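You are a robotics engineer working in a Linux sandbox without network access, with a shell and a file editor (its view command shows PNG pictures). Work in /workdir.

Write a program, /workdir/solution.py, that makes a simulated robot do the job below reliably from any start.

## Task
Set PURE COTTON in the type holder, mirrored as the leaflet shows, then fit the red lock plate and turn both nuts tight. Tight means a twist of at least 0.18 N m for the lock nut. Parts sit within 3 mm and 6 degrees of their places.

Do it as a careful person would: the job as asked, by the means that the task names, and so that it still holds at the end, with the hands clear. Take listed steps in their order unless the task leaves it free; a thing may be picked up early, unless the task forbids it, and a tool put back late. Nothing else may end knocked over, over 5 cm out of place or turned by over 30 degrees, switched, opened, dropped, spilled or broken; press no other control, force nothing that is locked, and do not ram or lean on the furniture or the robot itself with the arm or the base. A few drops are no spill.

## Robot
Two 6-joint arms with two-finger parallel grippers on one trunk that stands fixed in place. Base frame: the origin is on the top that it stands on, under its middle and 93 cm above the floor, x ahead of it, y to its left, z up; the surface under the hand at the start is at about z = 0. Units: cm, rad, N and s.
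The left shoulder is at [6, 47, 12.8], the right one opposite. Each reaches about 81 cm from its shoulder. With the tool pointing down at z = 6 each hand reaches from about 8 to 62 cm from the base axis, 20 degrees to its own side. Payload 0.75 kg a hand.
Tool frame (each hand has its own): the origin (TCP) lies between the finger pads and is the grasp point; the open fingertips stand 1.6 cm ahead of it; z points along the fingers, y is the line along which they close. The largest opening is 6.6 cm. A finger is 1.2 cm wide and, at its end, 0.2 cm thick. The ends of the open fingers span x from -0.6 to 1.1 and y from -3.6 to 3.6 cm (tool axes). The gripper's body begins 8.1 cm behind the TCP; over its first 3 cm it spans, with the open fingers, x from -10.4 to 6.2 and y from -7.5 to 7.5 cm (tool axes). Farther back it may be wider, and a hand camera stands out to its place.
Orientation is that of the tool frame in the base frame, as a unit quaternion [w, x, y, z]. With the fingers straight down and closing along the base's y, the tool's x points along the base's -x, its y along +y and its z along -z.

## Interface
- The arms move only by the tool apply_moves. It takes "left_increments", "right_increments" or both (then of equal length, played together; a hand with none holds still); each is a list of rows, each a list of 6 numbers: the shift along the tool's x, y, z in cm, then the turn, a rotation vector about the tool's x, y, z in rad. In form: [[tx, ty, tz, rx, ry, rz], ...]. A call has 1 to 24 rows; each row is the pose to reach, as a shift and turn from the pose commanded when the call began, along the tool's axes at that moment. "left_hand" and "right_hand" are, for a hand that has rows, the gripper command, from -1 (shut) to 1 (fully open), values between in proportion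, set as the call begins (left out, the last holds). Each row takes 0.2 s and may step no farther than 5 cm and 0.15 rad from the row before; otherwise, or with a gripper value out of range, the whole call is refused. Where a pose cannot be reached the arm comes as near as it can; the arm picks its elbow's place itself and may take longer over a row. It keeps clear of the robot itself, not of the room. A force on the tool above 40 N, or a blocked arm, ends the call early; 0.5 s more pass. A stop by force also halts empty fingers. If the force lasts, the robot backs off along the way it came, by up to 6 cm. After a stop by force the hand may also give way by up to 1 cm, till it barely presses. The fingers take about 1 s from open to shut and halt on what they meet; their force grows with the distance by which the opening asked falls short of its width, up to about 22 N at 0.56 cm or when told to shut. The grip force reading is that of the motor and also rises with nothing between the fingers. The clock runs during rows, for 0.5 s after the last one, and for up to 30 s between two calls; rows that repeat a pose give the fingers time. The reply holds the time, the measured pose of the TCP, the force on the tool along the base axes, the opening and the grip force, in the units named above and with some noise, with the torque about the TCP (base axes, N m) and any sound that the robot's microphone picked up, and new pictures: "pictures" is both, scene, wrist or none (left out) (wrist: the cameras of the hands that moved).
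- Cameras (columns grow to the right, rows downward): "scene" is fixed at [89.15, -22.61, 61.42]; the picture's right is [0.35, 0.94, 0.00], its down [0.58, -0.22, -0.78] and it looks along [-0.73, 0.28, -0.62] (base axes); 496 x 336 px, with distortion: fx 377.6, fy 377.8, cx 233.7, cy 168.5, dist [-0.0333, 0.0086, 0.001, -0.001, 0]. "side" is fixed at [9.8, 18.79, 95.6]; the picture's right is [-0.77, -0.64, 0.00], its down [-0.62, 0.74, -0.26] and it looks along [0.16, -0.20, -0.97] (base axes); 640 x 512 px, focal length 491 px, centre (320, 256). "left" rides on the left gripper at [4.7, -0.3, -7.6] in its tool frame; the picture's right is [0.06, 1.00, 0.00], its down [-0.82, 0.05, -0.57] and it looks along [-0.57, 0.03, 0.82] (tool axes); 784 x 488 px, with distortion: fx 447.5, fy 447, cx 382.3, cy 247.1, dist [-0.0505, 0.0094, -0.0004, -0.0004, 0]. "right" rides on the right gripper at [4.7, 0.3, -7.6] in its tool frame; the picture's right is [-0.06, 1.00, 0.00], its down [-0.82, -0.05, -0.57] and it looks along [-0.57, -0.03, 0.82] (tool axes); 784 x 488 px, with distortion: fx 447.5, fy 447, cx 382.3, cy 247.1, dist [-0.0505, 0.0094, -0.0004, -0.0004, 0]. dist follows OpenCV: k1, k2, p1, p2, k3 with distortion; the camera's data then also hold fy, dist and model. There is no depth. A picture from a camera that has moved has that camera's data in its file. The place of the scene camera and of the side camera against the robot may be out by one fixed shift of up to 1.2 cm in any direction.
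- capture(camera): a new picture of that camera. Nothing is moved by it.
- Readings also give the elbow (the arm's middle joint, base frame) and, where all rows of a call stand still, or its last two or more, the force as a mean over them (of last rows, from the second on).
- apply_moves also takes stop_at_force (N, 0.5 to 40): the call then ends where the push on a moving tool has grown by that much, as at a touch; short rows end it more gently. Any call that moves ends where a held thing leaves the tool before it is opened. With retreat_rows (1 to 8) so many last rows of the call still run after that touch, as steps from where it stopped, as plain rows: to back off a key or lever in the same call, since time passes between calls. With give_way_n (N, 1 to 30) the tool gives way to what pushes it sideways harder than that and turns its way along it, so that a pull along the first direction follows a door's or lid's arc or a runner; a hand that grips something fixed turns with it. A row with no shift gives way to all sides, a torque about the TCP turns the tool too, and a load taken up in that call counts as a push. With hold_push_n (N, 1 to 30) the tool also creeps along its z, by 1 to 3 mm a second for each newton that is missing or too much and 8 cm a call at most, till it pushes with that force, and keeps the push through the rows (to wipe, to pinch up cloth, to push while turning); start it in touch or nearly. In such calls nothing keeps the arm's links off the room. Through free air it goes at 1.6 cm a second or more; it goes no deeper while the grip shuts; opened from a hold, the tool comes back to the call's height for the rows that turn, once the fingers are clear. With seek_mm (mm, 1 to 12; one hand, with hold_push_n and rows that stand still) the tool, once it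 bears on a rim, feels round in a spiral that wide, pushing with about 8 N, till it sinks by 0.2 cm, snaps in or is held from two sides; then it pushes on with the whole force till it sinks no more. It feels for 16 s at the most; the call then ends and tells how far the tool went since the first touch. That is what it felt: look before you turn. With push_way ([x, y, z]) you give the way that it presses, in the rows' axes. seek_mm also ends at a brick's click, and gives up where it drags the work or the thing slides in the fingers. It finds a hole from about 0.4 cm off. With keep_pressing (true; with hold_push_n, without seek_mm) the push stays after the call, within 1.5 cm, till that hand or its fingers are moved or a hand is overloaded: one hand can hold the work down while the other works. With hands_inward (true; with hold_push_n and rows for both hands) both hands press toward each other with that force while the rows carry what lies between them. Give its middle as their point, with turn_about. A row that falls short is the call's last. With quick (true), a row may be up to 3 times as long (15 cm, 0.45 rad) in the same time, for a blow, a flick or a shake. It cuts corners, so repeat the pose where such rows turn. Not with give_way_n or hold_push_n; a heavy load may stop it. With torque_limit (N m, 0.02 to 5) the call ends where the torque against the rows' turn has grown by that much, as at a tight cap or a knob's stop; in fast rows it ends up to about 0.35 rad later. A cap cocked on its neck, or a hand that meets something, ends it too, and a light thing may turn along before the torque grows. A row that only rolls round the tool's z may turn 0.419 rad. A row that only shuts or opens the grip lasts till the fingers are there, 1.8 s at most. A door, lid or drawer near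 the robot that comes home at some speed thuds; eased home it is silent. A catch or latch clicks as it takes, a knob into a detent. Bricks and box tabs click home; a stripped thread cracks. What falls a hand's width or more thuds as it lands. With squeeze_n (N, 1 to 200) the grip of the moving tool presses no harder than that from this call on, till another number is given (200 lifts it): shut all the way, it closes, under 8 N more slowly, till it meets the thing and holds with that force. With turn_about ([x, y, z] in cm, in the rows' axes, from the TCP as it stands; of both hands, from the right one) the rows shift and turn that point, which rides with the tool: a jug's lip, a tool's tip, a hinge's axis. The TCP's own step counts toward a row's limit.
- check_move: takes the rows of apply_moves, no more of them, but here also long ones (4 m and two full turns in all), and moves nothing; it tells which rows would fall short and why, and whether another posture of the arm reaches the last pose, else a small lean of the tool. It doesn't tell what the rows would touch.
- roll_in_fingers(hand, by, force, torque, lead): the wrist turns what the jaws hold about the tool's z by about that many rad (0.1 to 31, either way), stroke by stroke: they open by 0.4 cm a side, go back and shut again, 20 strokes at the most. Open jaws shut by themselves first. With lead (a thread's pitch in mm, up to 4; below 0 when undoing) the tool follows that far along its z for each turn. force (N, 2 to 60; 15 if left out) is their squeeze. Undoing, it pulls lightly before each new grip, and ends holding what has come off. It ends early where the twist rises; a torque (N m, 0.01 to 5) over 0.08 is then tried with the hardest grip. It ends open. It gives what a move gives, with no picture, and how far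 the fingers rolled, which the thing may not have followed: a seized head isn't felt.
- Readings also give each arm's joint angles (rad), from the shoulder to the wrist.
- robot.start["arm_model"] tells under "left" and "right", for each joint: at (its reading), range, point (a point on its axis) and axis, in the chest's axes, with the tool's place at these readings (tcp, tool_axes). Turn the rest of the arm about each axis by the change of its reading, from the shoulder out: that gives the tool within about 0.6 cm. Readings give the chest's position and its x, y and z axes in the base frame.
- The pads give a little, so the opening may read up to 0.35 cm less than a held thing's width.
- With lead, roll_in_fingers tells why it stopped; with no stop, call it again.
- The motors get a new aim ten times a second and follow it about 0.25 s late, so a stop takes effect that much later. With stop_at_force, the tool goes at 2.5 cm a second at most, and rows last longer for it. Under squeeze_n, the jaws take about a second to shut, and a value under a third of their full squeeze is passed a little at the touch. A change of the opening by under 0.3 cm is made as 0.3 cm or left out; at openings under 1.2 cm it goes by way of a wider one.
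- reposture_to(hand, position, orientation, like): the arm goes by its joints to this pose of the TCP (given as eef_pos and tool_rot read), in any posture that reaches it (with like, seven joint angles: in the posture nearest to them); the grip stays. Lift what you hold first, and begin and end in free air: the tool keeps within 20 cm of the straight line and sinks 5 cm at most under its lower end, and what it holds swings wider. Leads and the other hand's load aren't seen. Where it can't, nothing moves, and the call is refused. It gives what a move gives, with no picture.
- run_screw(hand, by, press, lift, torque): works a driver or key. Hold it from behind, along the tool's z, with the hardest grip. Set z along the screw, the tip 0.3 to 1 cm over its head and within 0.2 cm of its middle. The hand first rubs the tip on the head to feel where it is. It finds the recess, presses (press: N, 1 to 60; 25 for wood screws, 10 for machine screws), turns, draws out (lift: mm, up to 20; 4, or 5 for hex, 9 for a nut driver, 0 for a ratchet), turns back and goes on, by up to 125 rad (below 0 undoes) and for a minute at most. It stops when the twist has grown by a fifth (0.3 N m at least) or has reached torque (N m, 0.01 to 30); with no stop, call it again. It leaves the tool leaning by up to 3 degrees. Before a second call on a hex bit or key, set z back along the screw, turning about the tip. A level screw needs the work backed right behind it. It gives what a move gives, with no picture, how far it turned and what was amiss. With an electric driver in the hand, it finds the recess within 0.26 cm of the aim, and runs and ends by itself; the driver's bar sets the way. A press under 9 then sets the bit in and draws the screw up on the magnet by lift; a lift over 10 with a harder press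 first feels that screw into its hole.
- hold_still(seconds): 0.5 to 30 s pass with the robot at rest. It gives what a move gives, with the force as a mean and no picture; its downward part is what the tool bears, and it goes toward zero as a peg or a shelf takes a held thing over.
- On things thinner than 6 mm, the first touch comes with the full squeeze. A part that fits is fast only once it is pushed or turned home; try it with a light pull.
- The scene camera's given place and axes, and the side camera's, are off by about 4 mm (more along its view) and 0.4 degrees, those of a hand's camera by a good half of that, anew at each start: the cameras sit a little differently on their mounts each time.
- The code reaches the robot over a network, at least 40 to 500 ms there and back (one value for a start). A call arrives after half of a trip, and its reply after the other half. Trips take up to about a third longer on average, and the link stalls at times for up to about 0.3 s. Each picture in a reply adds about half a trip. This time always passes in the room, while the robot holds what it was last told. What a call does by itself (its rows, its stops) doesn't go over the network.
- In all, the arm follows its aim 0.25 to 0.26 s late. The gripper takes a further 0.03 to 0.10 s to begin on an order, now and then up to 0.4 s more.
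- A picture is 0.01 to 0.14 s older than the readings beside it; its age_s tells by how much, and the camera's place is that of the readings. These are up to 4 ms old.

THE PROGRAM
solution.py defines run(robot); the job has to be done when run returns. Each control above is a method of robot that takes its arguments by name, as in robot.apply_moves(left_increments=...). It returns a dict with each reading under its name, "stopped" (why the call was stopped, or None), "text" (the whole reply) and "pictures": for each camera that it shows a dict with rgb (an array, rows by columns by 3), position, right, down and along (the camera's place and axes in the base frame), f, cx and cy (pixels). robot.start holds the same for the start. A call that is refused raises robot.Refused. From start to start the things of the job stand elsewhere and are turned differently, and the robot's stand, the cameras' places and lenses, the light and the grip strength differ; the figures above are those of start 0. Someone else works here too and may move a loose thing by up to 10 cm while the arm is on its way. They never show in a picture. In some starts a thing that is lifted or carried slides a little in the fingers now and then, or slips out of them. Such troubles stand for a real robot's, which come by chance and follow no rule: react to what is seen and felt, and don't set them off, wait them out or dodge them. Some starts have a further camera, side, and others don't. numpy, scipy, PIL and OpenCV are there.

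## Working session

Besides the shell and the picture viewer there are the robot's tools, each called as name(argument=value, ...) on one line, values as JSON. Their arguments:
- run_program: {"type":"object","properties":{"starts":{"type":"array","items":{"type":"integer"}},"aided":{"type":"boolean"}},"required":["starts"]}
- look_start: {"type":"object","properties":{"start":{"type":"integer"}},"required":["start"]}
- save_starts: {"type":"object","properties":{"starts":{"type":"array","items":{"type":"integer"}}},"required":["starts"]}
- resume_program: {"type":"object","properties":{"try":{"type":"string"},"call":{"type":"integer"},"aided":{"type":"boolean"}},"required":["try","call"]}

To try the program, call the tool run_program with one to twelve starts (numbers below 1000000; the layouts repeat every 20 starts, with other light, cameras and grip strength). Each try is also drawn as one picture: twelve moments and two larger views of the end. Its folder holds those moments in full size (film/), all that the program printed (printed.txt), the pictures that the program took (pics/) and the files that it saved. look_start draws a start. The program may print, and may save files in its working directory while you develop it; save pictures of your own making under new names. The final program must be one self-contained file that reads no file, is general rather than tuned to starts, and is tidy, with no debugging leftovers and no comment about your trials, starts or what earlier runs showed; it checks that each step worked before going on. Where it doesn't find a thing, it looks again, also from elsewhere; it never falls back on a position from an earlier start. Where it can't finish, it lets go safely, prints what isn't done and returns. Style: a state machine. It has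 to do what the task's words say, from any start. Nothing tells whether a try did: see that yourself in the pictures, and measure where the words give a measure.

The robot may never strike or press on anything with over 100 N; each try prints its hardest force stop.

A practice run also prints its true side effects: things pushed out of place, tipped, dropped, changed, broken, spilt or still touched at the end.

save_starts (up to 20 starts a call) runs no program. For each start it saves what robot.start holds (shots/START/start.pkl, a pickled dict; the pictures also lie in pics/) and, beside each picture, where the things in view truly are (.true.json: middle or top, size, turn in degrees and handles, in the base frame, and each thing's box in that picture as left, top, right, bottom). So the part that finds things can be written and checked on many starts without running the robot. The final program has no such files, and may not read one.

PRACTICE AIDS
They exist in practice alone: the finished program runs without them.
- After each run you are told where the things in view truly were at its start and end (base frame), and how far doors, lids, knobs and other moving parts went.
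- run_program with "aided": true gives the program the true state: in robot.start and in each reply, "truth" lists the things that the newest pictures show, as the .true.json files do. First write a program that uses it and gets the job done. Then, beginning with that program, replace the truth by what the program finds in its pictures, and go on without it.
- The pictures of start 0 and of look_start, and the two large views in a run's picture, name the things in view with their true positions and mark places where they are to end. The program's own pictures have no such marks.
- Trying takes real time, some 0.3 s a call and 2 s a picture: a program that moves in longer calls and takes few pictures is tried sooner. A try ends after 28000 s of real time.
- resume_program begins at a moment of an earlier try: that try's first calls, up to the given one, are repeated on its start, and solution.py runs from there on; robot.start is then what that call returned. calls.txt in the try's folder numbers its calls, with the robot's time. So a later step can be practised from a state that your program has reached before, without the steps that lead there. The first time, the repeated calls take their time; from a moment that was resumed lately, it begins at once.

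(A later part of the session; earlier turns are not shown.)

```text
   look #14 left t=64
      holder 0.92 off [ 0.13  1.34 -0.42  1.66  1.93  0.73] at [27.51 -2.49] -25.2 true [27.4, -3.6] -26.0
   look #15 left t=67
      holder 0.94 off [ 0.2  -0.03  0.27 -0.59 -0.05  0.1 ] at [27.56 -4.02] -26.6 true [27.4, -3.6] -26.0
   look #16 left t=76
      holder 0.84 off [ 0.08 -0.01  0.02 -0.12 -0.29  0.01] at [27.45 -3.94] -26.7 true [27.4, -3.6] -26.0
   look #17 left t=81
      holder 0.92 off [ 0.17  0.17  0.08  0.32 -0.35  0.08] at [27.6 -3.8] -26.6 true [27.4, -3.6] -26.0
   look #18 left t=84
      holder 0.89 off [ 0.1   0.09 -0.03  0.15 -0.31 -0.06] at [27.53 -3.87] -26.7 true [27.4, -3.6] -26.0
survey t=84 cpu=6 left
   look #19 left t=87
   look #20 left t=90
   look #21 left t=94
   look #22 left t=97
   mat [37.75  0.  ] -1.0 parts 16
      O@[48.24 12.58  2.28]y27t0
      U@[28.78 10.37  2.25]y99t0
      ?type@[19.07 20.38  1.07]y0t0
      ?type@[ 50.7  -28.64   1.07]y0t0
      P@[51.89 -1.65  2.27]y75t0
      C@[36.58 21.11  2.29]y176t0
      ?type@[31.06 25.55  1.07]y0t0
      lock nut@[38.65 10.93  1.78]y0t0
      lock plate@[21.58 10.18  1.52]y2t0
      E@[ 45.95 -18.91   2.26]y-30t0
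      diamond@[ 46.3  -14.45   2.25]y89t0
      T@[42.6  -7.84  2.26]y52t0
      O@[42.76  0.63  2.28]y71t0
      ?type@[ 40.71 -25.47   1.07]y0t0
      T@[50.43 16.32  2.27]y-15t0
      lock nut@[52.97  8.49  1.8 ]y0t0
candidate [31.06 25.55  1.07] True True
   look #23 left t=102
   look #24 left t=106
   look #25 left t=111
   look #26 left t=115
candidate [19.07 20.38  1.07] True True
   look #27 left t=119
   look #28 left t=123
   look #29 left t=128
   look #30 left t=131
candidate [ 40.71 -25.47   1.07] True True
   look #31 right t=139
   look #32 right t=143
   look #33 right t=148
   look #34 right t=152
candidate [ 50.7  -28.64   1.07] False False
   look #35 right t=157

start 117: the program ran to its end; ended at 189 s after 80 calls; force stops 0; side effects: none; picture: runs/020_start117/film.png
truly, at the start (base frame, cm): type holder middle [23.5, -1.5, 2.7], turned -99.0 degrees; diamond type middle [42.1, -2.0, 2.3], turned -27.0 degrees; letter e type middle [33.5, -3.6, 2.3], turned 52.0 degrees; letter r type middle [41.3, 18.7, 2.3], turned -167.0 degrees; letter u type middle [33.0, -25.1, 1.1], turned -9.0 degrees; letter p type middle [25.9, 26.0, 0.9], turned -106.0 degrees; diamond type middle [46.3, -21.2, 2.3], turned -114.0 degrees; letter n type middle [51.5, -15.3, 2.3], turned 123.0 degrees; letter o type middle [49.7, 16.8, 2.3], turned 85.0 degrees; letter t type middle [39.1, -25.2, 0.8], turned 2.0 degrees; letter t type middle [32.4, 13.9, 2.3], turned -161.0 degrees; letter o type middle [39.7, 2.0, 2.3], turned 78.0 degrees; letter c type middle [39.8, 9.8, 2.3], turned 139.0 degrees; lock plate middle [47.0, 7.5, 1.6], turned -90.0 degrees; lock nut middle [53.7, -4.6, 1.8], turned 13.0 degrees; lock nut middle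 [45.6, -16.6, 1.8], turned -75.0 degrees
truly, at the end (base frame, cm): type holder middle [23.5, -1.5, 2.7], turned -99.0 degrees; diamond type middle [42.1, -2.0, 2.3], turned -27.0 degrees; letter e type middle [33.5, -3.6, 2.3], turned 52.0 degrees; letter r type middle [41.3, 18.7, 2.3], turned -167.0 degrees; letter u type middle [33.0, -25.1, 1.1], turned -9.0 degrees; letter p type middle [25.9, 26.0, 0.9], turned -106.0 degrees; diamond type middle [46.3, -21.2, 2.3], turned -114.0 degrees; letter n type middle [51.5, -15.3, 2.3], turned 123.0 degrees; letter o type middle [49.7, 16.8, 2.3], turned 85.0 degrees; letter t type middle [39.1, -25.2, 0.8], turned 2.0 degrees; letter t type middle [32.4, 13.9, 2.3], turned -161.0 degrees; letter o type middle [39.7, 2.0, 2.3], turned 78.0 degrees; letter c type middle [39.8, 9.8, 2.3], turned 139.0 degrees; lock plate middle [47.0, 7.5, 1.6], turned -90.0 degrees; lock nut middle [53.7, -4.6, 1.8], turned 13.0 degrees; lock nut middle [45.6, -16.6, 1.8], turned -75.0 degrees
29  0.16  0.26] at [22.91 -1.  ] -97.3 true [23.5, -1.5] -99.0
   look #5 right t=28
      holder 0.83 off [ 0.05 -0.25 -0.06 -0.28  0.23  0.14] at [22.61 -1.09] -97.6 true [23.5, -1.5] -99.0
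   look #6 right t=32
      holder 0.86 off [-0.21 -0.2  -0.02 -0.24  0.44  0.14] at [22.65 -0.82] -97.8 true [23.5, -1.5] -99.0
begin_survey t=32 cpu=3 right
survey t=32 cpu=3 right
   look #7 right t=36
   look #8 right t=39
   look #9 right t=42
   look #10 right t=46
   look #11 right t=50
   look #12 right t=54
   look #13 right t=58
calibrate t=65 cpu=5 left
   look #14 left t=70
      holder 0.90 off [ 0.27  1.69 -0.56  2.61  1.12 -2.26] at [24.44 -1.48] -100.1 true [23.5, -1.5] -99.0
   look #15 left t=73
      holder 0.87 off [ 0.17 -0.29  0.15 -0.73 -0.    0.06] at [23.05 -1.39] -98.5 true [23.5, -1.5] -99.0
   look #16 left t=77
      holder 0.87 off [ 0.2  -0.03 -0.04 -0.26 -0.57  0.12] at [23.43 -1.52] -98.6 true [23.5, -1.5] -99.0
   look #17 left t=83
      holder 0.93 off [-0.11  0.22  0.03  0.07  0.42 -0.01] at [23.76 -1.28] -98.8 true [23.5, -1.5] -99.0
   look #18 left t=87
      holder 0.92 off [-0.03  0.07 -0.03  0.02  0.07 -0.19] at [23.63 -1.41] -98.9 true [23.5, -1.5] -99.0
survey t=87 cpu=6 left
   look #19 left t=91
   look #20 left t=95
   look #21 left t=98
   mat [37.5  0.5] 0.0 parts 16
      diamond@[ 46.43 -21.07   2.24]y-115t0
      ?type@[ 51.44 -15.2    2.2 ]y0t0
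      lock nut@[54.09 -4.38  0.67]y-0t0
      ?type@[ 50.83 -27.92   1.07]y0t0
      ?type@[ 33.19 -25.46   1.07]y0t0
      lock plate@[47.16  7.42  1.64]y-90t0
      T@[32.37 13.89  2.24]y-161t0
      C@[39.79  9.77  2.27]y140t0
      lock nut@[ 39.23 -24.96   0.65]y0t0
      R@[41.15 18.54  2.27]y-167t0
      O@[49.62 16.63  2.29]y84t0
      ?type@[25.83 25.82  1.08]y0t0
      E@[33.5  -3.65  2.29]y52t0
      diamond@[42.2  -2.04  2.27]y154t0
      O@[39.75  1.99  2.29]y78t0
      lock nut@[ 45.71 -16.76   1.78]y0t0
candidate [25.83 25.82  1.08] True True
   look #22 left t=103
   look #23 left t=107
   look #24 left t=114
   look #25 left t=118
candidate [ 51.44 -15.2    2.2 ] True False
   look #26 left t=126
   look #27 right t=140
candidate [ 39.1 -25.2   0.8] True True
   look #28 right t=146
   look #29 right t=153
   look #30 right t=159
   look #31 right t=162
candidate [ 33.19 -25.46   1.07] True True
   look #32 right t=168
   look #33 right t=174
   look #34 right t=179
   look #35 right t=183
candidate [ 50.83 -27.92   1.07] False False
   look #36 right t=188

start 107: the program ran to its end; ended at 191 s after 77 calls; force stops 0; side effects: none; picture: runs/020_start107/film.png
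truly, at the start (base frame, cm): type holder middle [29.0, -4.4, 2.7], turned -90.0 degrees; diamond type middle [18.1, 0.7, 2.3], turned 166.0 degrees; letter e type middle [30.3, -30.0, 0.8], turned -83.0 degrees; letter r type middle [13.6, 17.1, 0.9], turned 83.0 degrees; letter u type middle [41.0, -19.4, 2.3], turned 55.0 degrees; letter p type middle [19.9, 16.3, 2.3], turned 117.0 degrees; diamond type middle [35.0, -16.7, 2.3], turned 113.0 degrees; letter n type middle [20.6, -15.7, 2.3], turned -108.0 degrees; letter o type middle [40.2, -13.9, 2.3], turned 57.0 degrees; letter t type middle [39.9, -27.3, 2.3], turned 23.0 degrees; letter t type middle [47.9, 12.3, 2.3], turned 34.0 degrees; letter o type middle [18.8, 11.2, 2.3], turned 68.0 degrees; letter c type middle [39.3, 15.1, 2.3], turned -36.0 degrees; lock plate middle [27.8, 12.2, 1.6], turned -175.0 degrees; lock nut middle [37.6, -7.8, 1.8], turned -172.0 degrees; lock nut middle [47.2, -3.4, 1.8], turned -30.0 degrees
truly, at the end (base frame, cm): type holder middle [29.0, -4.4, 2.7], turned -90.0 degrees; diamond type middle [18.1, 0.7, 2.3], turned 166.0 degrees; letter e type middle [30.3, -30.0, 0.8], turned -83.0 degrees; letter r type middle [13.6, 17.1, 0.9], turned 83.0 degrees; letter u type middle [41.0, -19.4, 2.3], turned 55.0 degrees; letter p type middle [19.9, 16.3, 2.3], turned 117.0 degrees; diamond type middle [35.0, -16.7, 2.3], turned 113.0 degrees; letter n type middle [20.6, -15.7, 2.3], turned -108.0 degrees; letter o type middle [40.2, -13.9, 2.3], turned 57.0 degrees; letter t type middle [39.9, -27.3, 2.3], turned 23.0 degrees; letter t type middle [47.9, 12.3, 2.3], turned 34.0 degrees; letter o type middle [18.8, 11.2, 2.3], turned 68.0 degrees; letter c type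 middle [39.3, 15.1, 2.3], turned -36.0 degrees; lock plate middle [27.8, 12.2, 1.6], turned -175.0 degrees; lock nut middle [37.6, -7.8, 1.8], turned -172.0 degrees; lock nut middle [47.2, -3.4, 1.8], turned -30.0 degrees
0, -4.4] -90.0
   look #5 right t=31
      holder 0.83 off [ 0.05 -0.13 -0.08 -0.13 -0.07  0.08] at [28.57 -4.21] -89.5 true [29.0, -4.4] -90.0
   look #6 right t=35
      holder 0.91 off [-0.19 -0.13 -0.01 -0.25  0.3   0.21] at [28.52 -3.96] -89.3 true [29.0, -4.4] -90.0
begin_survey t=35 cpu=3 right
survey t=35 cpu=3 right
   look #7 right t=39
   look #8 right t=43
   look #9 right t=47
   look #10 right t=51
   look #11 right t=55
   look #12 right t=60
   look #13 right t=64
calibrate t=70 cpu=5 left
   look #14 left t=74
      holder 0.93 off [-0.31  0.37 -0.37 -1.04  0.63 -1.83] at [29.02 -3.78] -91.3 true [29.0, -4.4] -90.0
   look #15 left t=78
      holder 0.90 off [ 0.1  -0.18  0.1  -0.75 -0.15 -0.39] at [28.87 -4.38] -90.4 true [29.0, -4.4] -90.0
   look #16 left t=88
      holder 0.86 off [-0.04  0.12 -0.02  0.4   0.35  0.12] at [29.28 -4.3 ] -90.1 true [29.0, -4.4] -90.0
   look #17 left t=94
      holder 0.88 off [-0.05  0.17 -0.01  0.14  0.15  0.11] at [29.34 -4.3 ] -90.1 true [29.0, -4.4] -90.0
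   look #18 left t=97
      holder 0.86 off [ 0.1   0.14  0.01  0.18 -0.38 -0.04] at [29.33 -4.48] -90.2 true [29.0, -4.4] -90.0
survey t=97 cpu=6 left
   look #19 left t=102
   look #20 left t=105
   look #21 left t=109
   mat [32.75 -4.5 ] 0.0 parts 17
      ?type@[18.84  0.72  2.2 ]y0t0
      ?type@[14.52 16.62  1.07]y0t0
      lock plate@[28.03 12.31  1.64]y-175t0
      N@[ 20.83 -15.65   2.26]y71t0
      O@[19.18 11.36  2.29]y67t0
      ?type@[20.23 16.41  2.2 ]y0t0
      C@[39.76 15.16  2.29]y-37t0
      T@[48.45 12.31  2.26]y33t0
      U@[ 41.14 -19.66   2.25]y56t0
      O@[ 40.37 -14.06   2.29]y57t0
      ?type@[ 45.77 -33.59   1.07]y0t0
      lock nut@[47.49 -3.5   1.79]y-0t0
      lock nut@[37.79 -7.89  1.78]y0t0
      T@[ 40.38 -27.68   2.28]y23t0
      diamond@[ 35.4  -16.84   2.28]y113t0
      ?type@[ 42.71 -34.4    1.08]y0t0
      ?type@[ 30.6  -30.15   1.07]y0t0
candidate [14.52 16.62  1.07] True True
   look #22 left t=115
   look #23 left t=120
   look #24 left t=126
   look #25 left t=130
candidate [20.23 16.41  2.2 ] True False
   look #26 left t=135
   look #27 left t=144
candidate [18.84  0.72  2.2 ] True False
   look #28 left t=149
   look #29 left t=154
candidate [ 30.6  -30.15   1.07] True True
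   look #30 right t=163
   look #31 right t=168
   look #32 right t=174
   look #33 right t=178
candidate [ 45.77 -33.59   1.07] False False
   look #34 right t=184
candidate [ 42.71 -34.4    1.08] False False
   look #35 right t=190

start 118: the program ran to its end; ended at 177 s after 81 calls; force stops 0; side effects: none; picture: runs/020_start118/film.png
truly, at the start (base frame, cm): type holder middle [35.9, -2.3, 2.7], turned 85.0 degrees; diamond type middle [39.8, 10.5, 2.3], turned 116.0 degrees; letter e type middle [37.5, -21.3, 2.3], turned 170.0 degrees; letter r type middle [18.6, 18.6, 0.9], turned 23.0 degrees; letter u type middle [44.7, -18.1, 2.3], turned 157.0 degrees; letter p type middle [18.6, -0.7, 0.9], turned 114.0 degrees; diamond type middle [22.4, -15.4, 2.3], turned -46.0 degrees; letter n type middle [23.7, 4.8, 2.3], turned -125.0 degrees; letter o type middle [44.0, -10.2, 2.3], turned -127.0 degrees; letter t type middle [51.7, 0.4, 2.3], turned 70.0 degrees; letter t type middle [30.0, 14.7, 2.3], turned 168.0 degrees; letter o type middle [48.5, -15.1, 2.3], turned -15.0 degrees; letter c type middle [43.8, 19.0, 2.3], turned 19.0 degrees; lock plate middle [50.5, 6.3, 1.6], turned -88.0 degrees; lock nut middle [23.7, 15.3, 1.8], turned -97.0 degrees; lock nut middle [53.1, 15.1, 1.8], turned 94.0 degrees
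truly, at the end (base frame, cm): type holder middle [35.9, -2.3, 2.7], turned 85.0 degrees; diamond type middle [39.8, 10.5, 2.3], turned 116.0 degrees; letter e type middle [37.5, -21.3, 2.3], turned 170.0 degrees; letter r type middle [18.6, 18.6, 0.9], turned 23.0 degrees; letter u type middle [44.7, -18.1, 2.3], turned 157.0 degrees; letter p type middle [18.6, -0.7, 0.9], turned 114.0 degrees; diamond type middle [22.4, -15.4, 2.3], turned -46.0 degrees; letter n type middle [23.7, 4.8, 2.3], turned -125.0 degrees; letter o type middle [44.0, -10.2, 2.3], turned -127.0 degrees; letter t type middle [51.7, 0.4, 2.3], turned 70.0 degrees; letter t type middle [30.0, 14.7, 2.3], turned 168.0 degrees; letter o type middle [48.5, -15.1, 2.3], turned -15.0 degrees; letter c type middle [43.8, 19.0, 2.3], turned 19.0 degrees; lock plate middle [50.5, 6.3, 1.6], turned -88.0 degrees; lock nut middle [23.7, 15.3, 1.8], turned -97.0 degrees; lock nut middle [53.1, 15.1, 1.8], turned 94.0 degrees
, -2.3] 85.0
   look #4 right t=22
      holder 0.79 off [-0.04 -0.19  0.02  0.02  0.08 -0.08] at [36.62 -3.6 ] 83.1 true [35.9, -2.3] 85.0
   look #5 right t=27
      holder 0.87 off [0.05 0.22 0.01 0.8  0.15 0.06] at [36.26 -3.48] 83.7 true [35.9, -2.3] 85.0
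   look #6 right t=30
      holder 0.91 off [ 0.07  0.21  0.01  0.28 -0.11  0.1 ] at [36.26 -3.41] 84.1 true [35.9, -2.3] 85.0
begin_survey t=30 cpu=3 right
survey t=30 cpu=3 right
   look #7 right t=34
   look #8 right t=37
   look #9 right t=40
   look #10 right t=44
   look #11 right t=48
   look #12 right t=51
   look #13 right t=55
   look #14 right t=59
calibrate t=64 cpu=5 left
   look #15 left t=68
      holder 0.86 off [ 0.97 -0.12 -0.65 -3.36 -1.49  0.47] at [36.69 -2.51] 84.5 true [35.9, -2.3] 85.0
   look #16 left t=72
      holder 0.88 off [-0.14  0.15 -0.09 -0.12  0.32  0.3 ] at [35.37 -2.94] 85.6 true [35.9, -2.3] 85.0
   look #17 left t=80
      holder 0.79 off [-0.06 -0.18  0.06 -0.33  0.12 -0.02] at [35.6  -2.83] 85.4 true [35.9, -2.3] 85.0
   look #18 left t=86
      holder 0.75 off [-0.12  0.03 -0.04 -0.2  -0.1  -0.08] at [35.42 -2.89] 85.3 true [35.9, -2.3] 85.0
   look #19 left t=89
      holder 0.85 off [-0.04 -0.06 -0.02 -0.11  0.29  0.14] at [35.51 -2.83] 85.5 true [35.9, -2.3] 85.0
survey t=89 cpu=6 left
   look #20 left t=93
   look #21 left t=96
   mat [37.  0.] 0.0 parts 14
      ?type@[23.82  3.86  2.2 ]y0t0
      ?type@[ 22.52 -15.3    2.2 ]y0t0
      T@[51.24  0.01  2.25]y69t0
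      lock nut@[52.56 14.78  1.77]y-0t0
      lock plate@[50.    5.8   1.52]y-88t0
      O@[ 47.99 -15.55   2.26]y164t0
      U@[ 44.21 -18.57   2.24]y157t0
      E@[ 36.97 -21.78   2.27]y170t0
      ?type@[ 48.07 -29.19   1.07]y0t0
      diamond@[39.35 10.11  2.25]y117t0
      lock nut@[23.08 14.98  1.76]y0t0
      ?type@[18.28 17.89  1.07]y0t0
      C@[43.38 18.48  2.27]y18t0
      ?type@[29.94 14.07  2.2 ]y0t0
candidate [18.28 17.89  1.07] True True
   look #22 left t=100
   look #23 left t=105
   look #24 left t=110
   look #25 left t=113
candidate [29.94 14.07  2.2 ] True False
   look #26 left t=119
   look #27 left t=127
candidate [23.82  3.86  2.2 ] True False
   look #28 left t=131
   look #29 left t=136
candidate [18.6 -0.7  0.9] True True
   look #30 left t=140
   look #31 left t=145
   look #32 left t=153
   look #33 left t=156
candidate [ 22.52 -15.3    2.2 ] True False
   look #34 left t=161
   look #35 left t=166
candidate [ 48.07 -29.19   1.07] False False
   look #36 right t=177

start 101: the program ran to its end; ended at 142 s after 66 calls; force stops 0; side effects: none; picture: runs/020_start101/film.png
truly, at the start (base frame, cm): type holder middle [34.0, 0.6, 2.7], turned -90.0 degrees; diamond type middle [46.0, 18.9, 2.3], turned -52.0 degrees; letter e type middle [43.3, -9.3, 2.3], turned -107.0 degrees; letter r type middle [18.5, 4.8, 0.9], turned -109.0 degrees; letter u type middle [49.9, -18.8, 2.3], turned -112.0 degrees; letter p type middle [23.4, 1.7, 2.3], turned 53.0 degrees; diamond type middle [44.0, 13.6, 2.3], turned 39.0 degrees; letter n type middle [51.5, 9.1, 2.3], turned 13.0 degrees; letter o type middle [49.5, -8.1, 2.3], turned -76.0 degrees; letter t type middle [53.6, -2.9, 2.3], turned 85.0 degrees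; letter t type middle [35.7, 14.5, 2.3], turned 171.0 degrees; letter o type middle [23.4, -16.4, 2.3], turned 175.0 degrees; letter c type middle [23.3, 13.4, 2.3], turned -160.0 degrees; lock plate middle [44.5, 1.7, 1.6], turned 90.0 degrees; lock nut middle [34.3, -20.7, 1.8], turned 2.0 degrees; lock nut middle [23.8, -6.4, 1.8], turned -126.0 degrees
truly, at the end (base frame, cm): type holder middle [34.0, 0.6, 2.7], turned -90.0 degrees; diamond type middle [46.0, 18.9, 2.3], turned -52.0 degrees; letter e type middle [43.3, -9.3, 2.3], turned -107.0 degrees; letter r type middle [18.5, 4.8, 0.9], turned -109.0 degrees; letter u type middle [49.9, -18.8, 2.3], turned -112.0 degrees; letter p type middle [23.4, 1.7, 2.3], turned 53.0 degrees; diamond type middle [44.0, 13.6, 2.3], turned 39.0 degrees; letter n type middle [51.5, 9.1, 2.3], turned 13.0 degrees; letter o type middle [49.5, -8.1, 2.3], turned -76.0 degrees; letter t type middle [53.6, -2.9, 2.3], turned 85.0 degrees; letter t type middle [35.7, 14.5, 2.3], turned 171.0 degrees; letter o type middle [23.4, -16.4, 2.3], turned 175.0 degrees; letter c type middle [23.3, 13.4, 2.3], turned -160.0 degrees; lock plate middle [44.5, 1.7, 1.6], turned 90.0 degrees; lock nut middle [34.3, -20.7, 1.8], turned 2.0 degrees; lock nut middle [23.8, -6.4, 1.8], turned -126.0 degrees
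0 cpu=2 right
   look #2 right t=14
      holder 0.88 off [ 0.05  0.02  0.08 -0.09 -0.07  0.21] at [33.9   1.21] -88.1 true [34.0, 0.6] -90.0
   look #3 right t=17
      holder 0.76 off [ 0.03  0.1   0.   -0.24 -0.13 -0.07] at [34.05  1.23] -88.5 true [34.0, 0.6] -90.0
   look #4 right t=22
      holder 0.79 off [ 0.08  0.13 -0.02 -0.02 -0.12 -0.14] at [34.19  1.19] -89.1 true [34.0, 0.6] -90.0
   look #5 right t=28
      holder 0.85 off [-0.05 -0.11  0.16 -0.15  0.57  0.07] at [33.99  1.36] -88.4 true [34.0, 0.6] -90.0
   look #6 right t=31
      holder 0.89 off [-0.11  0.05 -0.06  0.03  0.18 -0.25] at [34.18  1.36] -89.2 true [34.0, 0.6] -90.0
begin_survey t=31 cpu=3 right
survey t=31 cpu=3 right
   look #7 right t=34
   look #8 right t=38
   look #9 right t=41
   look #10 right t=44
   look #11 right t=47
   look #12 right t=50
   look #13 right t=54
calibrate t=59 cpu=4 left
   look #14 left t=64
      holder 0.87 off [ 0.74 -0.65  0.2  -2.6  -0.15  1.62] at [33.52  0.53] -87.4 true [34.0, 0.6] -90.0
   look #15 left t=66
      holder 0.81 off [-0.02 -0.2  -0.16  0.25  0.14 -0.19] at [34.44  1.02] -89.8 true [34.0, 0.6] -90.0
   look #16 left t=74
      holder 0.82 off [ 0.13 -0.    0.06 -0.08  0.16 -0.24] at [34.58  0.89] -89.7 true [34.0, 0.6] -90.0
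   look #17 left t=82
      holder 0.87 off [ 0.04  0.12  0.15  0.5  -0.28  0.08] at [34.7   0.97] -89.4 true [34.0, 0.6] -90.0
   look #18 left t=86
      holder 0.79 off [ 0.09 -0.02 -0.02  0.03 -0.35  0.05] at [34.55  0.93] -89.5 true [34.0, 0.6] -90.0
survey t=86 cpu=6 left
   look #19 left t=89
   look #20 left t=93
   look #21 left t=96
   mat [38.  1.] 0.0 parts 13
      O@[50.19 -7.45  2.27]y104t0
      U@[ 50.72 -18.26   2.24]y-112t0
      diamond@[46.39 19.63  2.24]y128t0
      diamond@[44.43 14.26  2.26]y-140t0
      T@[54.28 -2.31  2.26]y85t0
      lock plate@[45.06  2.41  1.66]y91t0
      ?type@[ 52.07 -27.45   1.07]y0t0
      ?type@[ 29.57 -27.23   1.07]y0t0
      lock nut@[ 35.07 -20.43   1.79]y0t0
      ?type@[ 24.29 -15.74   2.2 ]y0t0
      ?type@[19.22  5.04  1.07]y0t0
      T@[36.05 15.02  2.24]y171t0
      N@[51.95  9.74  2.25]y13t0
candidate [19.22  5.04  1.07] True True
   look #22 left t=105
   look #23 left t=110
   look #24 left t=115
   look #25 left t=119
candidate [ 24.29 -15.74   2.2 ] True False
   look #26 left t=124
   look #27 left t=128
candidate [ 29.57 -27.23   1.07] False False
   look #28 left t=132
candidate [ 52.07 -27.45   1.07] False False
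   look #29 right t=142
```

```bash
cd /workdir; cat build.sh; wc -l src/*.py dev/*.py; ls runs | tail -20
```

```text
#!/bin/sh
# build.sh            -> final solution.py ;  build.sh dev [extra.py] -> with logging hooks
cd /workdir
cat src/*.py > solution.py
if [ "$1" = dev ]; then cat dev/hooks.py $2 >> solution.py; fi
python3 -m py_compile solution.py
   107 src/a_geom.py
   176 src/b_shapes.py
   225 src/c_vision.py
   302 src/d_find.py
   315 src/e_arm.py
   172 src/f_bench.py
   129 src/g_plan.py
   180 src/h_skills.py
   440 src/i_job.py
    67 dev/base.py
    14 dev/cal1.py
    28 dev/cal2.py
    12 dev/crop.py
    88 dev/exp.py
    66 dev/fing.py
    20 dev/fith.py
    59 dev/fith2.py
    63 dev/fith3.py
    80 dev/hooks.py
    23 dev/lib.py
     8 dev/mont.py
     3 dev/notypes.py
    11 dev/sheet.py
     7 dev/summ.py
     7 dev/t1.py
    12 dev/t10.py
    14 dev/t11.py
    10 dev/t12.py
    23 dev/t13.py
    15 dev/t14.py
    13 dev/t15.py
    11 dev/t2.py
     8 dev/t20.py
    17 dev/t21.py
    28 dev/t22.py
    13 dev/t3.py
     9 dev/t30.py
     8 dev/t31.py
    12 dev/t32.py
     8 dev/t33.py
     8 dev/t34.py
    35 dev/t35.py
    10 dev/t36.py
    11 dev/t37.py
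    17 dev/t38.py
     5 dev/t39.py
    15 dev/t4.py
     6 dev/t40.py
     7 dev/t5.py
     5 dev/t6.py
    25 dev/t7.py
    15 dev/t8.py
    25 dev/t9.py
    40 dev/vis0.py
    17 dev/x1.py
    35 dev/x2.py
    10 dev/x3.py
    18 dev/x4.py
  3107 total
013_start9
014_start2
015_start2
016_start10
016_start13
017_start10
018_start2
019_start18
020_start100
020_start101
020_start103
020_start104
020_start106
020_start107
020_start108
020_start109
020_start111
020_start114
020_start117
020_start118
```

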